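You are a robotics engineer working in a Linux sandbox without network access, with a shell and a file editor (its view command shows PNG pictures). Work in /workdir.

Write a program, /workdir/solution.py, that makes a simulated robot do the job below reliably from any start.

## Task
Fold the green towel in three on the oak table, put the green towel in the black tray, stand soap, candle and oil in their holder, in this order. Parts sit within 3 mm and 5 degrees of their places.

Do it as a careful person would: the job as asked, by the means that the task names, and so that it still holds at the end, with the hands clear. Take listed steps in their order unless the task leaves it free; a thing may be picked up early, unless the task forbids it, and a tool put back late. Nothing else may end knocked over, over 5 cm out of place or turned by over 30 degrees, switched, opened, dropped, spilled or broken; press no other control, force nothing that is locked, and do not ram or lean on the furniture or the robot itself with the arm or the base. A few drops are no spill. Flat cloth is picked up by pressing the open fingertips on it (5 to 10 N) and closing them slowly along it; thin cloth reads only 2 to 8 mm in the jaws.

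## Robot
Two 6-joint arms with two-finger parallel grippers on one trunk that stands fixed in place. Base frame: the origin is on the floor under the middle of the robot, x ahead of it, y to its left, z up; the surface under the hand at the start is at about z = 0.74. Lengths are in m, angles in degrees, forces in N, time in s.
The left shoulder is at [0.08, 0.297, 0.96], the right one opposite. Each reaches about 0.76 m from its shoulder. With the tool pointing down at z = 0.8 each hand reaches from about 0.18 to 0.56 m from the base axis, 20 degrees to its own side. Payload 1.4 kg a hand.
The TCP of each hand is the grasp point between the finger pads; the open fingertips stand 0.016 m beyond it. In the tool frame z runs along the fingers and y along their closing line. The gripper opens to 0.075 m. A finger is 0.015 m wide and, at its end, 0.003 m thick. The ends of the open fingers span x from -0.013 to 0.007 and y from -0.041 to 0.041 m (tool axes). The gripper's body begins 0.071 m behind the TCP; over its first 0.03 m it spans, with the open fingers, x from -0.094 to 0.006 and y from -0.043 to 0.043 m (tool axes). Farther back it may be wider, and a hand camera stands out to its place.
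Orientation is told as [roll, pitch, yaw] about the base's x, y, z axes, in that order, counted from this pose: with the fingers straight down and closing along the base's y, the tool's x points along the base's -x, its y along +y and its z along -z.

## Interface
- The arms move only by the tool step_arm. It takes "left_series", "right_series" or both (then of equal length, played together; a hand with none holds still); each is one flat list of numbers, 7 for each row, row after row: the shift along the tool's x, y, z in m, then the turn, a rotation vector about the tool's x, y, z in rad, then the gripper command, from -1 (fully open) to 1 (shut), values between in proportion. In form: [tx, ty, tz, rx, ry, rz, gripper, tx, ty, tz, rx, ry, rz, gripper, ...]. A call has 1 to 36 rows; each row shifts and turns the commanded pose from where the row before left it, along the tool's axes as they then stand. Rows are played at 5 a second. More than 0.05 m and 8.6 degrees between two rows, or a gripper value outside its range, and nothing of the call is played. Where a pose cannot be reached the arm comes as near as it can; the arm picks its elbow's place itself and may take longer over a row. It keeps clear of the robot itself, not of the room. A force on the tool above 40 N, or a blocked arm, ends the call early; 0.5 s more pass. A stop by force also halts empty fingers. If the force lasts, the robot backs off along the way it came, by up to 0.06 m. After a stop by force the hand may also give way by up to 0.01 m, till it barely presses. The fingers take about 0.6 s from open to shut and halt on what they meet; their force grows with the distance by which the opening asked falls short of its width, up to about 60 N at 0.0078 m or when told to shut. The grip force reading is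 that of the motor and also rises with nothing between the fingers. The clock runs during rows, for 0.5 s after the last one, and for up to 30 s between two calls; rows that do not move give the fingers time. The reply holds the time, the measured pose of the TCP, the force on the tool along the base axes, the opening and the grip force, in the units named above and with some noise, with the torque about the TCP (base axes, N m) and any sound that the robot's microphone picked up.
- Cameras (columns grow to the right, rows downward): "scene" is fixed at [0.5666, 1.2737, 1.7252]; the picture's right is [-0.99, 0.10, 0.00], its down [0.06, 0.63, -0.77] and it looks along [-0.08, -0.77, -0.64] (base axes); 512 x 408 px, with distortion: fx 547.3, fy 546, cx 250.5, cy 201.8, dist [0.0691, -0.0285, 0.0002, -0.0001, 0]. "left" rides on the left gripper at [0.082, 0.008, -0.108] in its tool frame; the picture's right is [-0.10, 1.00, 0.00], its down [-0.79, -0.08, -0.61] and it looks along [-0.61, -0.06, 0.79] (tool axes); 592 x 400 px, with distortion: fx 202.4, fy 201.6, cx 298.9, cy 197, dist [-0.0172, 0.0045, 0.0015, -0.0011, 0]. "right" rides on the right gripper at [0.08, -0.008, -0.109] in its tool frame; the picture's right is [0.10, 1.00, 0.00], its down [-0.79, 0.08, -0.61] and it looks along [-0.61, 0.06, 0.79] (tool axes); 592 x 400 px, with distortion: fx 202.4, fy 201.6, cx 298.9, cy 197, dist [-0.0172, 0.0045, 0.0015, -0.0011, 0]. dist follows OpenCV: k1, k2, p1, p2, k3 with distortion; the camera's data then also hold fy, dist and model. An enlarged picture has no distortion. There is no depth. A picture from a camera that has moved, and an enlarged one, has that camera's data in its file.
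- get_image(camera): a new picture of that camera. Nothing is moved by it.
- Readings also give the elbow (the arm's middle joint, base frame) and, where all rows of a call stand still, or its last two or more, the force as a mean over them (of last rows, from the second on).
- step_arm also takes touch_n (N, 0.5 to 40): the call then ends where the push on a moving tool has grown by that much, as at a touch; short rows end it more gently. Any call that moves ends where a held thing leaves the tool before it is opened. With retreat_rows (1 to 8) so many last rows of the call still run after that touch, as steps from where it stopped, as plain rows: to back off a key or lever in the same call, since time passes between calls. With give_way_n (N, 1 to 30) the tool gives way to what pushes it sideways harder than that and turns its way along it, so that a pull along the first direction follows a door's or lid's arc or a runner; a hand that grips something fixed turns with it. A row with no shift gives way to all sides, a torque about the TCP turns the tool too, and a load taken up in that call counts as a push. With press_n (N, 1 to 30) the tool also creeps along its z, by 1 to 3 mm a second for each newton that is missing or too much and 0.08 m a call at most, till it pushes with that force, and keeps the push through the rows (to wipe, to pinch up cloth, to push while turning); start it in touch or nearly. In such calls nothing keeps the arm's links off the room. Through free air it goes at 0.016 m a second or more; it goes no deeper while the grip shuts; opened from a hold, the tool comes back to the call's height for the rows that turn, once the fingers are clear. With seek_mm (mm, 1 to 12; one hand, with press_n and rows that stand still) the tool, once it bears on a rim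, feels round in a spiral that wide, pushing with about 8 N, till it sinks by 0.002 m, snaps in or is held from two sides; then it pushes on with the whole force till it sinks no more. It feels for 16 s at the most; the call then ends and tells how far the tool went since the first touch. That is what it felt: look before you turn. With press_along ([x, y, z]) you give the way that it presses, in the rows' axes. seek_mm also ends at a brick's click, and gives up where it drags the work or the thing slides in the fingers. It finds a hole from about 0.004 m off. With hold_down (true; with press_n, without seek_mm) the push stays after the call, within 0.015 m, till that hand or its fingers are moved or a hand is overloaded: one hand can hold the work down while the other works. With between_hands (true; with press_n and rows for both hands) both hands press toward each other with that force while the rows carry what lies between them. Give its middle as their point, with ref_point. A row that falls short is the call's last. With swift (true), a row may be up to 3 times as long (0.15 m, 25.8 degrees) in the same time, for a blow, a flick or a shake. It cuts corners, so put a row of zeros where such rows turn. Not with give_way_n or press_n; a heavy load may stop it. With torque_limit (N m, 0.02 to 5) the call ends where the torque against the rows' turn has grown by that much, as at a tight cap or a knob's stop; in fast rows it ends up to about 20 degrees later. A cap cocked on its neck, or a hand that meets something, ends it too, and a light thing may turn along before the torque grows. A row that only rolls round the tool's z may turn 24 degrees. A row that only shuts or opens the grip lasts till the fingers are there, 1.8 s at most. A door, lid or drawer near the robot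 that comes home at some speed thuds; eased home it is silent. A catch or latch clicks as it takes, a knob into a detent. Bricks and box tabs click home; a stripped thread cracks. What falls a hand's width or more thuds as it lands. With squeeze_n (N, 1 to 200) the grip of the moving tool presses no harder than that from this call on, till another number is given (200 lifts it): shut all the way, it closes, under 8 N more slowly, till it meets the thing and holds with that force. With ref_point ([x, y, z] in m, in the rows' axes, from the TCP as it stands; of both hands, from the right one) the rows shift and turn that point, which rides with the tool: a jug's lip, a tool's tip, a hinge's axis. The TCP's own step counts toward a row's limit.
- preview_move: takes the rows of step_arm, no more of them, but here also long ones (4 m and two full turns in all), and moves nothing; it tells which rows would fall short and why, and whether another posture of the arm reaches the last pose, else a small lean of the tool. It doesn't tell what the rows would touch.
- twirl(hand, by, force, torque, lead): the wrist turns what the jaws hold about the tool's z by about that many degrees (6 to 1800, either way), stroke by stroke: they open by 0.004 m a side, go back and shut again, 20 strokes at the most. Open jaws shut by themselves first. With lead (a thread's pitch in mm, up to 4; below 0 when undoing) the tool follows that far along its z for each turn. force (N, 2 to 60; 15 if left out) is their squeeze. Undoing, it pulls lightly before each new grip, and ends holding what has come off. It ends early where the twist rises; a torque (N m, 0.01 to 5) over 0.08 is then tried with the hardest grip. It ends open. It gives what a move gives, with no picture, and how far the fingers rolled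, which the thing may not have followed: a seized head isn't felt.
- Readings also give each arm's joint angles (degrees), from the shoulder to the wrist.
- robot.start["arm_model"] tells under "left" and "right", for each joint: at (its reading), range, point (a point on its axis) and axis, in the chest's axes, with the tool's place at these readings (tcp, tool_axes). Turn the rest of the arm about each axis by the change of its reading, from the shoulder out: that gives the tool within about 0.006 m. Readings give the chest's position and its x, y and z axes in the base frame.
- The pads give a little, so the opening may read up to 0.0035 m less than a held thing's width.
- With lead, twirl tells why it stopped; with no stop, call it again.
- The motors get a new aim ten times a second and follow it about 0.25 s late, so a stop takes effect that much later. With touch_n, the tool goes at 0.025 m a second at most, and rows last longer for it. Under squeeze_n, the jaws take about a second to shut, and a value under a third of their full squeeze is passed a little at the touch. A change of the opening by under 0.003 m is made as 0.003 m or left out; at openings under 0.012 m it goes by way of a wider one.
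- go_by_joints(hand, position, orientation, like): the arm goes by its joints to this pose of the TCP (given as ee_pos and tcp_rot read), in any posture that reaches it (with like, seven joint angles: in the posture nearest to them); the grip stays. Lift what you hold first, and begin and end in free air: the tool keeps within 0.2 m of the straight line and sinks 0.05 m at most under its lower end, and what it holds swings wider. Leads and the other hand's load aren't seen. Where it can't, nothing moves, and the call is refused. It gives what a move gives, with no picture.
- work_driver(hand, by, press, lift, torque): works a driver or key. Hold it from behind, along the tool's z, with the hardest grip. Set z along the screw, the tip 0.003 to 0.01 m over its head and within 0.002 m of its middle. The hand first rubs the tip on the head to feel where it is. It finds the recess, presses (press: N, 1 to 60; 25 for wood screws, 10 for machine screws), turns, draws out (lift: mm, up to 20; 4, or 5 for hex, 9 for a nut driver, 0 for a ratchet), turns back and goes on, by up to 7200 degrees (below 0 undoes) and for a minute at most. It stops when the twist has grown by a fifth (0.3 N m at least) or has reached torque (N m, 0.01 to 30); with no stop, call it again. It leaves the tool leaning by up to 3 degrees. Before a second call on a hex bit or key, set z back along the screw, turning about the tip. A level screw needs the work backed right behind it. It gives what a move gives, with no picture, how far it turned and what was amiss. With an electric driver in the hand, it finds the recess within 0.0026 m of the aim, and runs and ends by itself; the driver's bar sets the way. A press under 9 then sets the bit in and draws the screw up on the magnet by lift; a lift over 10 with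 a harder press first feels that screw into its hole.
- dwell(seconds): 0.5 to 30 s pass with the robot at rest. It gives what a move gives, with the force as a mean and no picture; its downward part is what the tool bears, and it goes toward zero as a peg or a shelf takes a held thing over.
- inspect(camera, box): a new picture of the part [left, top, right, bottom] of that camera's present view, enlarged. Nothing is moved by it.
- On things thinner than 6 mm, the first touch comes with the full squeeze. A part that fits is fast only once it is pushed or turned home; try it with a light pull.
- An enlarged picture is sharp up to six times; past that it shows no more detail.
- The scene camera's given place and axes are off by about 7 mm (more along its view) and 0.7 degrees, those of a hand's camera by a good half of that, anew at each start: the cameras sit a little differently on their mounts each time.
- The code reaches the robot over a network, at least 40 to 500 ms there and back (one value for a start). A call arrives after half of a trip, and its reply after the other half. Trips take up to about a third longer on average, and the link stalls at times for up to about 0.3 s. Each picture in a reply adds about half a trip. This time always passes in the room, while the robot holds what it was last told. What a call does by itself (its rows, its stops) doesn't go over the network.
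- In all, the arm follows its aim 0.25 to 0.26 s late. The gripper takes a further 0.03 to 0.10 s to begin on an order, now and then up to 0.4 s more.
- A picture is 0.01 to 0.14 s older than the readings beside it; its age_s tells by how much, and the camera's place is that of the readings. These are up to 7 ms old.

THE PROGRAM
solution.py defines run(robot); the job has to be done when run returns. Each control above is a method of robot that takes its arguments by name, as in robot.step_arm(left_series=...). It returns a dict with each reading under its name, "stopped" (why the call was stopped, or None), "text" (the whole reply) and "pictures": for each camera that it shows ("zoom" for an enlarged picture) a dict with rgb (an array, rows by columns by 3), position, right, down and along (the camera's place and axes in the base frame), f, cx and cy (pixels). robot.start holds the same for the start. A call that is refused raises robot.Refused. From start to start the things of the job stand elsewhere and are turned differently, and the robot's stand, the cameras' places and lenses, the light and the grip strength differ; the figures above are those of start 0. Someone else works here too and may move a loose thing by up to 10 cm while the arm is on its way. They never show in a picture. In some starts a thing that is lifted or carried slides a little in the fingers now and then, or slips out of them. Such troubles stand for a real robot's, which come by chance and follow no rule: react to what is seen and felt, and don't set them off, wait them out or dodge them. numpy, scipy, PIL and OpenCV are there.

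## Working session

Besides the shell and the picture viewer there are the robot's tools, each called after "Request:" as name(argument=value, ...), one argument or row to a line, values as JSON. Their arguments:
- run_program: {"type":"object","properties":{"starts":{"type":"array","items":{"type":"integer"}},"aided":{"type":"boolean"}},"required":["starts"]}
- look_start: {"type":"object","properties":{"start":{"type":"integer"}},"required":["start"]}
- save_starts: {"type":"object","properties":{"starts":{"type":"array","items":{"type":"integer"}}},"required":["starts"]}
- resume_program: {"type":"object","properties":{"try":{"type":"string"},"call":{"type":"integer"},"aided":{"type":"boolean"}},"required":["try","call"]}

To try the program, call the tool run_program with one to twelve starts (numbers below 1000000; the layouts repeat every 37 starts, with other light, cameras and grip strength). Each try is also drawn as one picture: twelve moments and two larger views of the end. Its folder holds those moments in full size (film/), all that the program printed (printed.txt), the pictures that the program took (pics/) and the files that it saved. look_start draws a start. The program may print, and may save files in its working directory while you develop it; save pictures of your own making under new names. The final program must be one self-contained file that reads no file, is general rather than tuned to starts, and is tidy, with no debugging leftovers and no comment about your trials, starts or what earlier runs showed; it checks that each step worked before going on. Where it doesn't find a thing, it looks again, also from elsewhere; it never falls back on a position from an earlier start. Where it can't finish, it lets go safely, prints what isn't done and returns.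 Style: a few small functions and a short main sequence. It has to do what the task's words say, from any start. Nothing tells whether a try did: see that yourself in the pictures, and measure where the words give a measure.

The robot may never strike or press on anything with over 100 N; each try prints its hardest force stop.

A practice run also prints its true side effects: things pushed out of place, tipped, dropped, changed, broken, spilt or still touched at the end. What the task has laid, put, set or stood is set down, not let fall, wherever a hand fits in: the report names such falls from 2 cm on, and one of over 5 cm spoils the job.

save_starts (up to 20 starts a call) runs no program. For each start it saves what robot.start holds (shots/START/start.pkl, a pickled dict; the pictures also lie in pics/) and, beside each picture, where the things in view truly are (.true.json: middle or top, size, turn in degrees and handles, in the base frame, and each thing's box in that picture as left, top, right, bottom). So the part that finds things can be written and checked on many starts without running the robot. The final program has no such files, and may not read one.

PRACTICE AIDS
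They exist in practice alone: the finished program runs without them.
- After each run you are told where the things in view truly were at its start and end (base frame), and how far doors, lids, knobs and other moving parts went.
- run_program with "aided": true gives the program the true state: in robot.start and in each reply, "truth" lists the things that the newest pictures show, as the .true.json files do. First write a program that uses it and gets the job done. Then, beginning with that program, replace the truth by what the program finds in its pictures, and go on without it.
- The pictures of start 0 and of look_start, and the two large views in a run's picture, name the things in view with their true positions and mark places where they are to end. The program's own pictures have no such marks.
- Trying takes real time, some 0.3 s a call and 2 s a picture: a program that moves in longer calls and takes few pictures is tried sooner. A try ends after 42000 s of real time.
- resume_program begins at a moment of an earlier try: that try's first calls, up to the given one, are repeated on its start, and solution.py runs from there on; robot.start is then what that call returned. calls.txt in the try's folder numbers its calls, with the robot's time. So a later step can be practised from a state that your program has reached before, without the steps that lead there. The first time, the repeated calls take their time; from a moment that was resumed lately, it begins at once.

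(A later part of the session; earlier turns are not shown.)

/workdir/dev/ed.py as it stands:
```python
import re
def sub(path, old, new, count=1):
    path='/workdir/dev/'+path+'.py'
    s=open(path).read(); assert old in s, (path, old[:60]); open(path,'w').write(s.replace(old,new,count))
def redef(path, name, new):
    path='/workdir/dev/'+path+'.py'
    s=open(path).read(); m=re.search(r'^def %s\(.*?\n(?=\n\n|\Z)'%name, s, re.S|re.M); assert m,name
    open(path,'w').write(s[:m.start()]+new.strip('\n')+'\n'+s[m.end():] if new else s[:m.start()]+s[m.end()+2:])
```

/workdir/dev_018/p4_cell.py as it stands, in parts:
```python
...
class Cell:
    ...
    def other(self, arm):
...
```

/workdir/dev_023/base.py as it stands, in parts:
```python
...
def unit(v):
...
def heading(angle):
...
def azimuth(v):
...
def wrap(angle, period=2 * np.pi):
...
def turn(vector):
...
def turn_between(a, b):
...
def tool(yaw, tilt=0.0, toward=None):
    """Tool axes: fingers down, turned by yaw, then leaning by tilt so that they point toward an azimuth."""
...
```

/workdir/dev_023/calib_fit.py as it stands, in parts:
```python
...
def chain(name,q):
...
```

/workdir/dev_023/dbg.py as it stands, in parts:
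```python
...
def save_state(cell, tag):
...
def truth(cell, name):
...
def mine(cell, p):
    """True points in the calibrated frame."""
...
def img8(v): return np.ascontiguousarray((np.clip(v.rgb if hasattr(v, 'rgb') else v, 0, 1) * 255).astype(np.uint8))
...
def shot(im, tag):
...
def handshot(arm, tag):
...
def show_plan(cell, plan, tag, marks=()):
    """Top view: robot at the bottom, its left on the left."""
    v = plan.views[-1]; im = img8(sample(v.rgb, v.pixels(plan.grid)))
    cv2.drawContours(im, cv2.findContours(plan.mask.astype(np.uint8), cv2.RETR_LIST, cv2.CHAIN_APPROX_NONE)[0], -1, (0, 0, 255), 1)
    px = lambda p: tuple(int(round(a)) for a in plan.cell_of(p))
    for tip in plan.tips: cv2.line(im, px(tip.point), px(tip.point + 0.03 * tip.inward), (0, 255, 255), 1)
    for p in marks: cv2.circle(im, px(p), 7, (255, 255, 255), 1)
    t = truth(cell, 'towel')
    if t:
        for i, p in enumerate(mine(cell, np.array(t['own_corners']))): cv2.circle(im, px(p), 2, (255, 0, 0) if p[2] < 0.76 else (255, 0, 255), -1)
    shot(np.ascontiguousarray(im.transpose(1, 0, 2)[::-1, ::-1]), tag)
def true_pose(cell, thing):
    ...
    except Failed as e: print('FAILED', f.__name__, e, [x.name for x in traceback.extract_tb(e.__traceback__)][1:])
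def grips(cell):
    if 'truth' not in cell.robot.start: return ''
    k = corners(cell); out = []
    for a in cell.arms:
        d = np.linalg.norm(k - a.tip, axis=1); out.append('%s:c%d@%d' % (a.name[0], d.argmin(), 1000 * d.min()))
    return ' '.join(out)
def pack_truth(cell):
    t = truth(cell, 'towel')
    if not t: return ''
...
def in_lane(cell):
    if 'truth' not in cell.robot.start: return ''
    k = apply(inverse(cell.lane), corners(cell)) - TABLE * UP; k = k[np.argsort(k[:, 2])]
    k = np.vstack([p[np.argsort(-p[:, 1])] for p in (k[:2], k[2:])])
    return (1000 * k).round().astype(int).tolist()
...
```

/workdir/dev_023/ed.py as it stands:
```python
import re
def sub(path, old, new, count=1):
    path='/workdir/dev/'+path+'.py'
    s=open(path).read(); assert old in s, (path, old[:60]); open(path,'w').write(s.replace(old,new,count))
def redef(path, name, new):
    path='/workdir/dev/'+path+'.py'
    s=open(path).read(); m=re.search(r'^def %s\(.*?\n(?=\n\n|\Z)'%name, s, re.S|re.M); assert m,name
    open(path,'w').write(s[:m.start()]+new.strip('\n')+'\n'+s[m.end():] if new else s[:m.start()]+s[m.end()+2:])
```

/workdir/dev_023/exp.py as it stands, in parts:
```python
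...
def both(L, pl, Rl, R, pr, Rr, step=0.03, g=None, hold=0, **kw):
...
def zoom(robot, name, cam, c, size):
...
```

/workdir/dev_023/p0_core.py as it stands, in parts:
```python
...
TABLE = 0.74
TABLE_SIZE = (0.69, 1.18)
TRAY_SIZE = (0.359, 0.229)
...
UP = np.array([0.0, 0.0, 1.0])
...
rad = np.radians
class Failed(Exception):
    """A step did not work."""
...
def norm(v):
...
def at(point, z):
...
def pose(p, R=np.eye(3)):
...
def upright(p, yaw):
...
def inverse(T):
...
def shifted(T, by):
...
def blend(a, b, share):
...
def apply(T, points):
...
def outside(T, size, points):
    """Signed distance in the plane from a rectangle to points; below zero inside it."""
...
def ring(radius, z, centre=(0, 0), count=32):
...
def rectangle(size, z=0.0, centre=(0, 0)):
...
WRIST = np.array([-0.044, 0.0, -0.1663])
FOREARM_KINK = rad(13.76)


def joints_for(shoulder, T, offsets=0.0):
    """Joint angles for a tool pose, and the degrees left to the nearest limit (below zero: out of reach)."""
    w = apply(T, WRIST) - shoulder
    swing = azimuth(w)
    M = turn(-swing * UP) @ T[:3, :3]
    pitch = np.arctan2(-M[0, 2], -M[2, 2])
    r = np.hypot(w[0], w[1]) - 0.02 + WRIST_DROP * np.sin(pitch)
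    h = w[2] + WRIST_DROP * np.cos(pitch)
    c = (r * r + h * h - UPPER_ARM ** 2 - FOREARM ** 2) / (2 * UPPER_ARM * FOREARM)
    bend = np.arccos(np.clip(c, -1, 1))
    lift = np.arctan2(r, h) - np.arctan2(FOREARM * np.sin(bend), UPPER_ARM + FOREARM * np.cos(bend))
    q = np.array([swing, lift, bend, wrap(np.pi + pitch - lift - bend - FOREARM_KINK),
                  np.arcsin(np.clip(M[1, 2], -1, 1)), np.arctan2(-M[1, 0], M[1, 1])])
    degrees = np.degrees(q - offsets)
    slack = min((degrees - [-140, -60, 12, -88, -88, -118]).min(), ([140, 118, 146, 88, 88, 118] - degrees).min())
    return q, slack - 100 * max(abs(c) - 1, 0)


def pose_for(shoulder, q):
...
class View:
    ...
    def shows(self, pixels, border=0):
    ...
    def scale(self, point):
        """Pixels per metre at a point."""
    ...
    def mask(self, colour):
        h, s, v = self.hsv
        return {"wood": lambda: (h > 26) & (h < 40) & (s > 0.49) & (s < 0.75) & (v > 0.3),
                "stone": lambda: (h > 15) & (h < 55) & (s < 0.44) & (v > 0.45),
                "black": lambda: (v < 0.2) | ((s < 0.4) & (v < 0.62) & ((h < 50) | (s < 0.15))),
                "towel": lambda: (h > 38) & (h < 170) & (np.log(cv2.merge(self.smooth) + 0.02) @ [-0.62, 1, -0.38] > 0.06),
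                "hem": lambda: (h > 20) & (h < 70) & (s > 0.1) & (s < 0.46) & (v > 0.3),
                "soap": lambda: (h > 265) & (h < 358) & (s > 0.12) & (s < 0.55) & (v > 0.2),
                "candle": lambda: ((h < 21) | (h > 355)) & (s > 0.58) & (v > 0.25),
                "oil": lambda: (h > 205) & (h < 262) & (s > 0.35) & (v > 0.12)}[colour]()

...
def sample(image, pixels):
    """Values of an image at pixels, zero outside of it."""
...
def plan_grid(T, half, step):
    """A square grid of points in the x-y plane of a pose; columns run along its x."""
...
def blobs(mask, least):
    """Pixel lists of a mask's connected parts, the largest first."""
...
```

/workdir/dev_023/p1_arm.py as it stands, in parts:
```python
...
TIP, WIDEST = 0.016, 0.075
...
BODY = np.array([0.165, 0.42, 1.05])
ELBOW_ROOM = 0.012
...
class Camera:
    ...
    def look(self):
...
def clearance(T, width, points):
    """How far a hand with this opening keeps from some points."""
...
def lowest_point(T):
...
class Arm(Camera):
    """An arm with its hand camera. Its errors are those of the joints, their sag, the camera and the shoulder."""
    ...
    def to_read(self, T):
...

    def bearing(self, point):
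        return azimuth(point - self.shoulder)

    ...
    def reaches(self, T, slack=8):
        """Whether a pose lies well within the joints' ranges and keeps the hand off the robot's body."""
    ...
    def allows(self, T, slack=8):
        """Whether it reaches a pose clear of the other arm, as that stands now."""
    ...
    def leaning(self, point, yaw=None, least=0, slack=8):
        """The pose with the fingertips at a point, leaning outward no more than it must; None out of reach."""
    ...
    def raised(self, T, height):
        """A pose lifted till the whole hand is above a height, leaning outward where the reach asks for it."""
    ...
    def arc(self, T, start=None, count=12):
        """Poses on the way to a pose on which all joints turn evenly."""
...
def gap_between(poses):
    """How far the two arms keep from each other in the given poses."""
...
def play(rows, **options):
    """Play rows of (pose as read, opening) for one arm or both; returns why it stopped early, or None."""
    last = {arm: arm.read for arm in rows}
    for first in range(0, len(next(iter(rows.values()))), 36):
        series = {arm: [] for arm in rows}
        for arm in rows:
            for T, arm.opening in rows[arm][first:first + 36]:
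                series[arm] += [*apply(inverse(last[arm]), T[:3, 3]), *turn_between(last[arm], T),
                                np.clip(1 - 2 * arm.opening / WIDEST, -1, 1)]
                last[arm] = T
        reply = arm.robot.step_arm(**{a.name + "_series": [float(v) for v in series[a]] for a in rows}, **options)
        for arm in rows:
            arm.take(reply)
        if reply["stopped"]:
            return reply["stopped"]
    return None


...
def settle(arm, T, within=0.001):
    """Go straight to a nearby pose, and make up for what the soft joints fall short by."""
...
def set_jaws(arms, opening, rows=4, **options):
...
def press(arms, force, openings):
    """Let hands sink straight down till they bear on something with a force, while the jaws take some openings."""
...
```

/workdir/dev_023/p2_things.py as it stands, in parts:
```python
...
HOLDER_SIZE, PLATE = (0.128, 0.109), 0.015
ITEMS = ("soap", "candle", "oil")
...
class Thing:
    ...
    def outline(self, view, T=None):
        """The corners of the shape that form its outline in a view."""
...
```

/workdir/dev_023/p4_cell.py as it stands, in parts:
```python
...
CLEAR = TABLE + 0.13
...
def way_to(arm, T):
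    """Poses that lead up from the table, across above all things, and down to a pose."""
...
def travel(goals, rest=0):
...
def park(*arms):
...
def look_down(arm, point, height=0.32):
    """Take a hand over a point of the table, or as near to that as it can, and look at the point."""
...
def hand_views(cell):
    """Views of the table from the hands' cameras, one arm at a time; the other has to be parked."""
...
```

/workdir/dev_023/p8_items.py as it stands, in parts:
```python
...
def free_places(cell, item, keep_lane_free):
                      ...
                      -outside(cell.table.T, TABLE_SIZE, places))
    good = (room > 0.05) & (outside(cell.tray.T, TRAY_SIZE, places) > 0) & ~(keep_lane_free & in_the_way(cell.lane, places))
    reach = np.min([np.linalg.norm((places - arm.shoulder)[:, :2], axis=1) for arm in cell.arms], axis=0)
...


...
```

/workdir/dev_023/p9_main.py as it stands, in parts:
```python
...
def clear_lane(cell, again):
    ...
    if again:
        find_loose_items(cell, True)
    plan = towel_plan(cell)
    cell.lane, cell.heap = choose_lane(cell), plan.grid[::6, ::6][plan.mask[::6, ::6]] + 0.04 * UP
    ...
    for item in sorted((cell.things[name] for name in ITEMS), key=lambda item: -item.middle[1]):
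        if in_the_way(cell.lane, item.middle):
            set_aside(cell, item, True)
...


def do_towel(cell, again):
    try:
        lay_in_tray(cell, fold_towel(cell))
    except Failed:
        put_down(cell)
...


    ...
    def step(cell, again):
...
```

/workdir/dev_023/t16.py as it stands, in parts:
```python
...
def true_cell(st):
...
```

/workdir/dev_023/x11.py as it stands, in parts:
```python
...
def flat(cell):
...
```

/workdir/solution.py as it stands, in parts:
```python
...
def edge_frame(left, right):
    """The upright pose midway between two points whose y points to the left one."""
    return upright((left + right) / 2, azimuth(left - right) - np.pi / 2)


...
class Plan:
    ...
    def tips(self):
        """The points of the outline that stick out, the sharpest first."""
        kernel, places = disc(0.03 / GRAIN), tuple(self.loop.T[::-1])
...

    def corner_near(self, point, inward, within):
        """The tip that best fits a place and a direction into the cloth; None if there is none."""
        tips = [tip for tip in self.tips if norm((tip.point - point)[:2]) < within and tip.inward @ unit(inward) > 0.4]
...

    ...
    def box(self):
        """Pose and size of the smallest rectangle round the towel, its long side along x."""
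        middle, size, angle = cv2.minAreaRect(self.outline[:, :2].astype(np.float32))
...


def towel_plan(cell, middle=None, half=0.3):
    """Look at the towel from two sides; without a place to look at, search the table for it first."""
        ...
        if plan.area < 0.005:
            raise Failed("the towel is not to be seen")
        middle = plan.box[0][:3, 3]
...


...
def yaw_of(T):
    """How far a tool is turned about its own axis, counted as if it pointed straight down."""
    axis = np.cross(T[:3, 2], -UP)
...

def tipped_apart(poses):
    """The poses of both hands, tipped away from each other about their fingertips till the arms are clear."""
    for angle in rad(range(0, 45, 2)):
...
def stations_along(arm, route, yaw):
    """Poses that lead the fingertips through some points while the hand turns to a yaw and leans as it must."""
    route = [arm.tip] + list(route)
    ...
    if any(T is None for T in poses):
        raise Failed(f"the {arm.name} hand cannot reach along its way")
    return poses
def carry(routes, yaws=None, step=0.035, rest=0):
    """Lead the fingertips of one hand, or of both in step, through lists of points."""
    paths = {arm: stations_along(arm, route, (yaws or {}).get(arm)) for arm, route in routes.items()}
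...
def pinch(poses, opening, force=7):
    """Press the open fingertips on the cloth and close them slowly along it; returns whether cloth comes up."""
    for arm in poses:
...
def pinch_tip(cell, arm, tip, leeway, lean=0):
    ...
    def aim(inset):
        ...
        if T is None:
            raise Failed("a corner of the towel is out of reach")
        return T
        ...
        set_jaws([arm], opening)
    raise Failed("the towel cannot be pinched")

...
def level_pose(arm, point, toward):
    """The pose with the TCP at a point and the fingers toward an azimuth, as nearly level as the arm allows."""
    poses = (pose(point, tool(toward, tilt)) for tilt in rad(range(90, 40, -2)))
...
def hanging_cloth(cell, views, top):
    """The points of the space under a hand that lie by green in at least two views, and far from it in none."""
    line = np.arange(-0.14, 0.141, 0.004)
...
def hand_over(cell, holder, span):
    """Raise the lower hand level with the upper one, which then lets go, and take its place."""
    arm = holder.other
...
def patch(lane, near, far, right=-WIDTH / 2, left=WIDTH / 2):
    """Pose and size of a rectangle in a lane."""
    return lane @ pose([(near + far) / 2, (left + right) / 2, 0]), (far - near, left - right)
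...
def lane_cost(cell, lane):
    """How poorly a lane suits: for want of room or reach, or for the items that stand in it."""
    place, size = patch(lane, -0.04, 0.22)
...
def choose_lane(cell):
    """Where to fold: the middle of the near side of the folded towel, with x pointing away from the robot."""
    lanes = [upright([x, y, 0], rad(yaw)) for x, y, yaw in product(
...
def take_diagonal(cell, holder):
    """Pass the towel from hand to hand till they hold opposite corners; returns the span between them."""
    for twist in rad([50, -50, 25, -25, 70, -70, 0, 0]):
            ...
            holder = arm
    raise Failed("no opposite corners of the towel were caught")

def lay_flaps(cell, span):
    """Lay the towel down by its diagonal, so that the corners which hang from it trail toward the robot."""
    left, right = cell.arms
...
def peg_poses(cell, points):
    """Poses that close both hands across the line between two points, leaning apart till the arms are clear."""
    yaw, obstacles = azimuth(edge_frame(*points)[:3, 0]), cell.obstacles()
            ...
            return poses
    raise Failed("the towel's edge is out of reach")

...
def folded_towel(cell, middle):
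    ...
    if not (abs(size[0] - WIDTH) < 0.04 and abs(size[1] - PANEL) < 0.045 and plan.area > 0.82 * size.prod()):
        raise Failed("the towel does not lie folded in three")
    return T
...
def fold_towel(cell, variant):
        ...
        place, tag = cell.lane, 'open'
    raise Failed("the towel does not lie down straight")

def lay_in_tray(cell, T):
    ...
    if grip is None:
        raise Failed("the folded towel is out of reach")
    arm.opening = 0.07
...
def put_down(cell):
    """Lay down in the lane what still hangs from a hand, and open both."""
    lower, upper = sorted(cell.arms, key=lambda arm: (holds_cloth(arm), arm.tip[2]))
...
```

View /workdir/tmp/a.png

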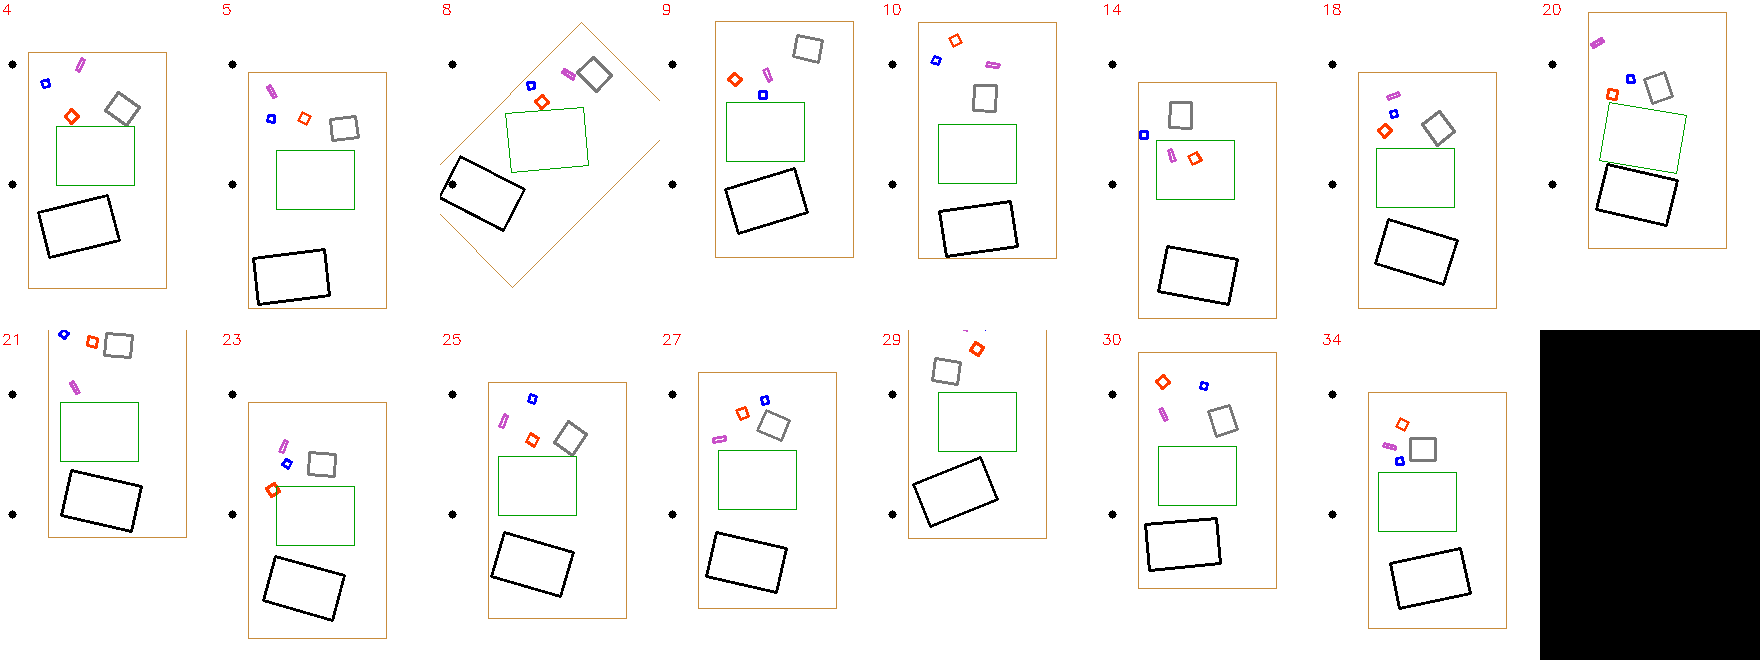

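```bash
cd /workdir; python - <<'E'
import glob
from PIL import Image, ImageDraw
fs=sorted(glob.glob('runs/02[01]_*/dbg_*open.png'))
fs+=sorted(glob.glob('runs/021_start2[89]/dbg_*jaws.png'))[:24-len(fs)]
w=240;c=8
W=Image.new('RGB',(w*c,w*((len(fs)+c-1)//c)))
for k,f in enumerate(fs):
    im=Image.open(f).convert('RGB')
    im=im.resize((w,w),Image.LANCZOS);ImageDraw.Draw(im).text((3,3),f[5:-4],fill=(255,255,0));W.paste(im,(w*(k%c),w*(k//c)))
W.save('tmp/a.png');print(W.size)
E
```

```text
(1920, 720)
```

View /workdir/tmp/a.png

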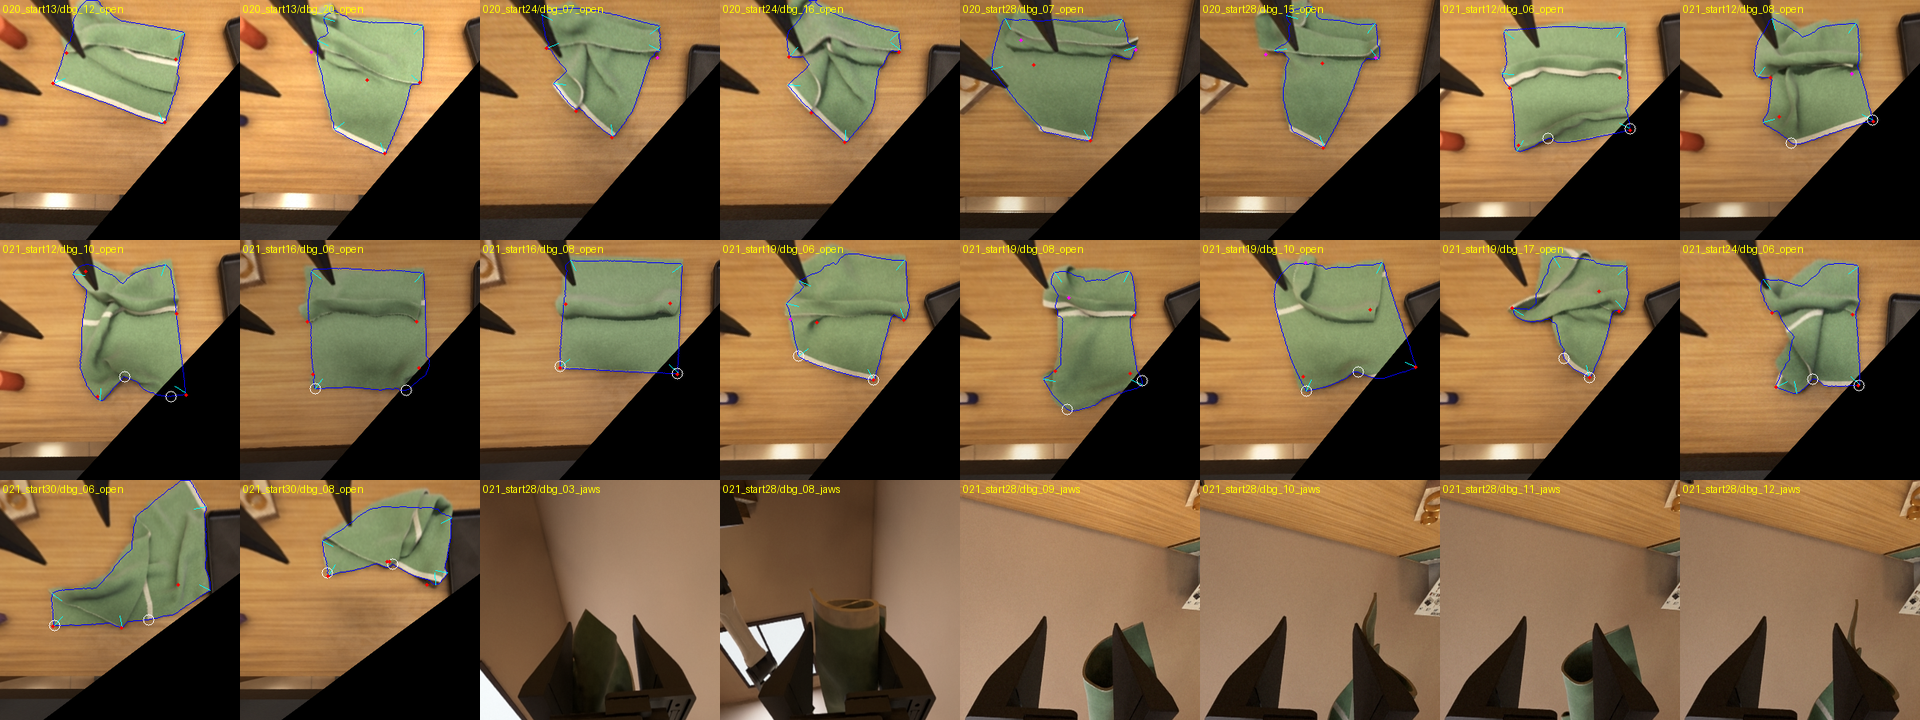

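```bash
cd /workdir; grep -B6 -m1 "did not get where" runs/021_start28/log.txt | cut -c1-330; grep -B3 -A1 -m1 "OFF right" runs/021_start10/log.txt | cut -c1-300; sed -n '/^def looking_at/,/^def tour_poses/p' dev/p3_calib.py; python - <<'E'
import glob,cv2,numpy as np
def disc(r):
    l=np.arange(-int(r),int(r)+1); return (np.hypot(*np.meshgrid(l,l))<=r).astype(np.float32)
for d in sorted(glob.glob('runs/02[01]_*')):
    f=sorted(glob.glob(d+'/dbg_*heap.png'))
    if not f: continue
    im=cv2.imread(f[0])[...,::-1].astype(int)
    line=((im==[0,0,255]).all(-1)|(im==[0,255,255]).all(-1)|(im==[255,0,0]).all(-1)|(im==[255,0,255]).all(-1)).astype(np.uint8)
    line=cv2.dilate(line,np.ones((3,3)))
    c=max(cv2.findContours(line,cv2.RETR_EXTERNAL,cv2.CHAIN_APPROX_NONE)[0],key=cv2.contourArea)
    m=cv2.erode(cv2.fillPoly(0*line,[c],1),np.ones((3,3))); c=max(cv2.findContours(m,cv2.RETR_EXTERNAL,cv2.CHAIN_APPROX_NONE)[0],key=len)[:,0]
    out=[]
    for r in (0.05,0.08):
        k=disc(r/0.002); s=cv2.filter2D(m.astype(np.float32),-1,k/k.sum())[c[:,1],c[:,0]]
        i=s.argmin(); far=np.linalg.norm(c-c[i],axis=1)>35; j=np.where(far,s,9).argmin()
        out.append('%s %.2f / %.2f'%((c[i]-150).tolist(),s[i],s[j]))
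    print(d[5:],round(m.sum()*4e-6,3),*out,sep='  ')
E
```

```text
tauten 0.207:4.8 0.210:5.6 0.212:5.8 0.214:7.9 0.216:8.3
  #107 t=202/530 L16 [0.454 0.023 1.122] w3.6 F[ 3 -2  0] R16 [ 0.446 -0.169  1.132] w3.9 F[-1  0 -3]   ['left hand out of reach, approached as far as the arm can: row 8 (row 8: joint 4 at its end (1 is at the shoulder); short by 0.024 m and 4.0 degrees)']
  #108 t=204/536 L4 [0.451 0.027 1.121] w74.6 F[ 4 -3  2]   
  #109 t=210/554 L24 [0.003 0.56  1.059] w74.6 F[ 0 -3 -2]   
  #110 t=213/566 R12 [ 0.422 -0.092  0.822] w3.6 F[ 0 -1  1]   
  #111 t=214/573 L4 [0.003 0.559 1.059] w74.6 F[ 1 -1 -1] R4 [ 0.419 -0.093  0.821] w74.6 F[2 2 0]   
FAILED the left hand did not get where it was sent ['step', 'fold_towel', 'trail_out', 'lead_edge', 'move']
SPAN r 0.361 0.0 l:c3@61 r:c1@95
  #219 t=400/1347 R4 [ 0.319 -0.112  0.995] w74.9 F[0 0 0]   
  #220 t=402/1350 R2 [ 0.312 -0.156  0.996] w74.9 F[-2  0  0]   ['right hand out of reach, approached as far as the arm can: row 2 (row 2: joint 5 at its end (1 is at the shoulder); short by 0.036 m and 0.0 degrees)']
OFF right [ 1. 35. -2.]
  #221 t=403/1354 R8 [ 0.315 -0.164  0.998] w74.9 F[-1  1  1]   ['right hand out of reach, approached as far as the arm can: row 3 (row 3: joint 5, 6 at its end (1 is at the shoulder); short by 0.004 m and 0.0 degrees)']
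def looking_at(point, place, yaw):
    """The tool pose at a place from which the hand's camera has a point in its clear view."""
    axes = tool(yaw)
    for _ in range(3):
        now, wanted = axes @ unit([-0.2, 0, 1]), unit(point - place - axes @ CAMERA_PLACE)
        axes = turn(np.cross(now, wanted)) @ axes
    return pose(place, axes)


def roomy(arm, T, table):
    """Whether a hand that looks about in this pose keeps well away from all things, the robot and the wall."""
    hand = arm.balls(T)[10:]
    return (arm.reaches(T) and (hand[:, 2] - hand[:, 3]).min() > 0.87 and arm.side * T[1, 3] > -0.15
            and apply(inverse(table.T), hand[:, :3])[:, 0].max() < 0.26)


def tour_poses(arm, things, count=10):
020_start0  0.02  [-50, 54] 0.12 / 0.13  [25, -65] 0.09 / 0.18
020_start12  0.028  [76, -30] 0.10 / 0.26  [76, -30] 0.07 / 0.24
020_start13  0.029  [37, -63] 0.12 / 0.21  [37, -63] 0.11 / 0.21
020_start19  0.02  [-44, 58] 0.10 / 0.17  [32, -62] 0.12 / 0.15
020_start23  0.03  [-40, 59] 0.14 / 0.14  [20, -65] 0.18 / 0.20
020_start24  0.025  [35, -64] 0.13 / 0.14  [35, -64] 0.10 / 0.21
020_start28  0.022  [-64, 41] 0.12 / 0.18  [46, -47] 0.14 / 0.18
020_start4  0.024  [-51, 53] 0.11 / 0.17  [44, -51] 0.13 / 0.18
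021_start10  0.025  [-69, 25] 0.10 / 0.17  [65, -16] 0.11 / 0.17
021_start12  0.028  [75, -30] 0.11 / 0.26  [75, -30] 0.07 / 0.25
021_start15  0.026  [50, -55] 0.12 / 0.17  [50, -55] 0.09 / 0.24
021_start16  0.021  [28, -64] 0.13 / 0.14  [28, -64] 0.10 / 0.20
021_start19  0.02  [-44, 58] 0.11 / 0.17  [32, -62] 0.12 / 0.15
021_start24  0.025  [35, -64] 0.13 / 0.13  [35, -64] 0.10 / 0.21
021_start26  0.033  [-51, 58] 0.07 / 0.21  [-51, 58] 0.17 / 0.19
021_start28  0.022  [-63, 41] 0.13 / 0.18  [46, -47] 0.14 / 0.19
021_start29  0.022  [30, -53] 0.15 / 0.18  [30, -53] 0.13 / 0.22
021_start3  0.028  [48, -34] 0.13 / 0.16  [48, -34] 0.13 / 0.23
021_start30  0.024  [-41, 55] 0.12 / 0.14  [35, -61] 0.12 / 0.21
021_start36  0.023  [-72, 40] 0.10 / 0.14  [50, -28] 0.10 / 0.16
```

```bash
cd /workdir/dev; python - <<'E'
from ed import *
sub('p0_core','FOREARM_KINK = rad(13.76)\n','FOREARM_KINK = rad(13.76)\nJOINT_RANGE = rad([[-140, -60, 12, -88, -88, -118], [140, 118, 146, 88, 88, 118]])\n')
sub('p0_core','''    degrees = np.degrees(q - offsets)
    slack = min((degrees - [-140, -60, 12, -88, -88, -118]).min(), ([140, 118, 146, 88, 88, 118] - degrees).min())
''','''    slack = np.degrees(min((q - offsets - JOINT_RANGE[0]).min(), (JOINT_RANGE[1] - q + offsets).min()))
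''')
sub('p0_core','''                "stone": lambda''','''                "bare": lambda: (h > 22) & (h < 42) & (s > 0.46) & (v > 0.2),
                "stone": lambda''')
sub('p1_arm','''    def bearing(self, point):''','''    def within_range(self, read):
        q, slack = joints_for(self.shoulder, read)
        return read if slack >= 0 else pose_for(self.shoulder, np.clip(q, *JOINT_RANGE))

    def bearing(self, point):''')
sub('p1_arm','''        reply = arm.robot.step_arm(**{a.name + "_series": [float(v) for v in series[a]] for a in rows}, **options)
''','''        try:
            reply = arm.robot.step_arm(**{a.name + "_series": [float(v) for v in series[a]] for a in rows}, **options)
        except arm.robot.Refused as refusal:
            raise Failed(f"a move was refused: {refusal}")
''')
redef('p1_arm','move','''
def rows_along(paths, step, rest):
    """Rows that take arms in step through lists of true poses, and then let them rest."""
    stations = {arm: [arm.read] + [arm.to_read(T) for T in path] for arm, path in paths.items()}
    lengths = np.max([[max(norm(b[:3, 3] - a[:3, 3]) / step, norm(turn_between(a, b)) / min(0.13, 5 * step), 1e-6)
                       for a, b in zip(poses, poses[1:])] for poses in stations.values()], axis=0)
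    marks = np.r_[0, np.cumsum(lengths)]
    places = np.interp(np.linspace(0, marks[-1], int(marks[-1]) + 2)[1:], marks, np.arange(len(marks)))
    rows, last = {arm: [] for arm in paths}, {arm: arm.read for arm in paths}
    for place in np.r_[places, [places[-1]] * rest]:
        i = min(int(place), len(lengths) - 1)
        now = {arm: arm.within_range(blend(poses[i], poses[i + 1], place - i)) for arm, poses in stations.items()}
        parts = 1 + int(max(max(norm((T - last[arm])[:3, 3]) / 0.049, norm(turn_between(T, last[arm])) / 0.148) for arm, T in now.items()))
        for arm, T in now.items():
            rows[arm] += [(blend(last[arm], T, (part + 1) / parts), arm.opening) for part in range(parts)]
        last = now
    return rows


def move(paths, step=0.04, rest=0):
    """Take one arm, or both in step, through lists of true poses, by rows no longer than step."""
    for _ in range(2):
        stopped = play(rows_along(paths, step, rest))
        if stopped:
            raise Failed("a move was stopped: " + stopped)
        paths = {arm: path[-1:] for arm, path in paths.items()}
        short = max(norm((arm.T - path[0])[:3, 3]) for arm, path in paths.items())
        if not 0.03 < short < 0.09:
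            break
        log('OFF', round(short, 3)) #D
    if short > 0.03:
        raise Failed("a hand did not get where it was sent")
''')
E
cat > p5_towel.py <<'E'


# ---------------------------------------------------------------- seeing cloth

WIDTH, PANEL = 0.296, 0.165
GRAIN = 0.002
Tip = namedtuple("Tip", "point inward bluntness bulk")


def disc(radius):
    line = np.arange(-int(radius), int(radius) + 1)
    return (np.hypot(*np.meshgrid(line, line)) <= radius).astype(np.uint8)


def edge_frame(left, right):
    """The upright pose midway between two points whose y points to the left one."""
    return upright((left + right) / 2, azimuth(left - right) - np.pi / 2)


def hidden_by_arms(cell, view):
    image = view.hidden.astype(np.uint8)
    for arm in cell.arms:
        balls = arm.balls(arm.T)[:10 if arm is view.source else None]
        for ball in balls[apply(inverse(view.T), balls[:, :3])[:, 2] > 0.1]:
            middle = np.clip(view.pixels(ball[:3]), -1e4, 1e4).astype(int).tolist()
            cv2.circle(image, middle, int(ball[3] * view.scale(ball[:3])), 1, -1)
    return image


class Plan:
    """The towel seen from above: the part of the table that some view shows covered by it, and none shows bare."""

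    def __init__(self, cell, views, middle, half):
        self.views = views #D
        self.grid = plan_grid(pose(at(middle, TABLE + 0.004)), half, GRAIN)
        green, cream, self.wood, black = np.zeros((4, *self.grid.shape[:2]), bool)
        for view in views:
            pixels = view.pixels(self.grid)
            shown = view.shows(pixels, 1)
            clear = shown & (sample(hidden_by_arms(cell, view), pixels) < 0.5)
            for seen, colour, where in ((green, "towel", shown), (cream, "hem", clear), (self.wood, "bare", clear), (black, "black", clear)):
                seen |= where & (sample(view.mask(colour) & ((colour == "towel") | ~view.mask("towel")), pixels) > 0.5)
        bare = self.wood | black & (outside(cell.tray.T, TRAY_SIZE, self.grid) < 0.01)
        self.unseen = ~(green | cream | bare)
        green &= outside(cell.table.T, TABLE_SIZE, self.grid) < 0.005
        cream &= (outside(cell.holder.T, HOLDER_SIZE, self.grid) > 0.005) & (cv2.dilate(green.astype(np.uint8), disc(11)) > 0)
        cloth = cv2.morphologyEx(((green | cream) & ~bare).astype(np.uint8), cv2.MORPH_CLOSE, disc(2))
        loops = cv2.findContours(cv2.morphologyEx(cloth, cv2.MORPH_OPEN, disc(1)), cv2.RETR_EXTERNAL, cv2.CHAIN_APPROX_NONE)[0]
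        self.loop = max(loops, key=cv2.contourArea)[:, 0] if loops else np.zeros((1, 2), np.int32)
        self.mask = cv2.fillPoly(0 * cloth, [self.loop], 1) > 0
        self.area = self.mask.sum() * GRAIN ** 2
        self.outline = self.grid[tuple(self.loop.T[::-1])]

    def cell_of(self, point):
        return (np.asarray(point) - self.grid[0, 0])[..., :2] / GRAIN

    def along_outline(self, image, kernel):
        return cv2.filter2D(image.astype(np.float32), -1, kernel)[tuple(self.loop.T[::-1])]

    @cached_property
    def tips(self):
        """The points of the outline that stick out, the sharpest first."""
        small, large = (disc(radius / GRAIN) / disc(radius / GRAIN).sum() for radius in (0.03, 0.08))
        offsets = np.meshgrid(*[np.arange(len(small)) - len(small) // 2] * 2)
        share, dx, dy = (self.along_outline(self.mask | self.unseen, small * weight) for weight in (1, *offsets))
        bulk, tips = self.along_outline(self.mask, large), []
        for i in np.argsort(share):
            if share[i] < 0.42 and all(norm(self.outline[i] - tip.point) > 0.04 for tip in tips):
                tips.append(Tip(self.outline[i], unit([dx[i], dy[i], 0]), float(share[i]), float(bulk[i])))
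        return tips

    def corner_near(self, point, inward, within):
        """The tip that best fits a place and a direction into the cloth; None if there is none."""
        tips = [tip for tip in self.tips if norm((tip.point - point)[:2]) < within and tip.inward @ unit(inward) > 0.4]
        return min(tips, key=lambda tip: norm((tip.point - point)[:2]) / within + 4 * tip.bluntness, default=None)

    def edge_near(self, place):
        """The pose (x into the cloth) and length of the longest straight piece of outline about where a pose is."""
        knots = cv2.approxPolyDP(self.loop, 1.5, True)[:, 0]
        knots = [int(np.argmin(np.abs(self.loop - knot).sum(1))) for knot in knots]
        choices = [(0.0, place, 0.0)]
        for i, j in permutations(knots, 2):
            piece = np.roll(self.outline, -i, 0)[:(j - i) % len(self.outline) + 1][::-1]
            length, half = norm(piece[0] - piece[-1]), len(piece) // 2
            if 0.05 < length < WIDTH + 0.03:
                frame = edge_frame(piece[:half].mean(0), piece[half:].mean(0))
                bend = np.ptp(piece @ frame[:3, 0])
                if frame[:3, 0] @ place[:3, 0] > 0.85 and bend < 0.025:
                    choices.append((length - 2 * bend - max(norm((frame - place)[:2, 3]) - 0.06, 0), frame, length))
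        return max(choices, key=lambda entry: entry[0])[1:]

    def chord(self, point, way):
        """The ends of the stretch of cloth along a line through a point, first the one that lies along way."""
        line = point + np.outer(np.arange(0.25, -0.25, -GRAIN), way)
        labels = ndimage.label(sample(self.mask, self.cell_of(line)) > 0.5)[0]
        own = labels[len(line) // 2]
        return line[labels == own][[0, -1]] if own else np.array([point, point])

    @cached_property
    def box(self):
        """Pose and size of the smallest rectangle round the towel, its long side along x."""
        middle, size, angle = cv2.minAreaRect(self.outline[:, :2].astype(np.float32))
        return upright(at(middle, TABLE), rad(angle + 90 * (size[0] < size[1]))), np.array([max(size), min(size)])


def plan_round(cell, middle, hand_views, half=0.3):
    return Plan(cell, [cell.scene.zoom(cell.scene.look(), at(middle, TABLE) + ring(half, 0))] + hand_views, middle, half)


def find_towel(cell):
    """Search the table for the towel, and look at it from two sides."""
    park(*cell.arms)
    for view, _ in chain([(cell.scene.look(),) * 2], hand_views(cell)):
        plan = Plan(cell, [view], cell.table.T[:3, 3], 0.7)
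        if plan.area > 0.005:
            middle = plan.box[0][:3, 3]
            park(*cell.arms)
            return plan_round(cell, middle, [look_down(cell.right if middle[1] < 0.2 else cell.left, middle)])
    raise Failed("the towel is not to be seen")


def stand_by(cell, arms, distance=0.06):
    """Take hands to their sides of the lane, from where they look down on it."""
    yaw, goals = azimuth(cell.lane[:3, 0]), {}
    for arm in arms:
        point = apply(cell.lane, [distance, 0.17 * arm.side, 0.16])
        twist = np.clip(yaw - arm.side * np.pi / 2 - arm.bearing(point), -1.8, 1.8)
        goals[arm] = arm.leaning(point, arm.bearing(point) + twist)
    travel(goals, rest=1)


def look_over(cell, distance):
    """Look at the lane from both sides, so far along it."""
    stand_by(cell, cell.arms, min(max(distance, 0.02), 0.16))
    return plan_round(cell, apply(cell.lane, [distance, 0, 0]), [arm.look() for arm in cell.arms])


# ---------------------------------------------------------------- handling cloth

def yaw_of(T):
    """How far a tool is turned about its own axis, counted as if it pointed straight down."""
    axis = np.cross(T[:3, 2], -UP)
    return azimuth(-turn(unit(axis) * np.arccos(np.clip(-T[2, 2], -1, 1))) @ T[:3, 0])


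def tipped_apart(poses):
    """The poses of both hands, tipped away from each other about their fingertips till the arms are clear."""
    for angle in rad(range(0, 45, 2)):
        tipped = {arm: pose(apply(T, TIP * UP), turn([-arm.side * angle, 0, 0]) @ T[:3, :3]) @ pose(-TIP * UP)
                  for arm, T in poses.items()}
        tipped = {arm: T if arm.slack(T) > 3 else poses[arm] for arm, T in tipped.items()}
        if gap_between(tipped) > ELBOW_ROOM:
            return tipped
    return poses


def stations_along(arm, route, yaw):
    """Poses that lead the fingertips through some points while the hand turns to a yaw and leans as it must."""
    route = [arm.tip] + list(route)
    points = np.vstack([np.linspace(a, b, 7)[1:] for a, b in zip(route, route[1:])])
    start = wrap(yaw_of(arm.T) - arm.bearing(arm.tip))
    end = start if yaw is None else wrap(yaw - arm.bearing(points[-1]))
    twists = np.clip(np.interp(np.arange(len(points)), [-1, min(11, len(points) - 1)], [start, end]), -1.85, 1.85)
    poses = [arm.leaning(point, arm.bearing(point) + twist) for point, twist in zip(points, twists)]
    if any(T is None for T in poses):
        raise Failed(f"the {arm.name} hand cannot reach along its way")
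    return poses


def carry(routes, yaws=None, step=0.035, rest=0):
    """Lead the fingertips of one hand, or of both in step, through lists of points."""
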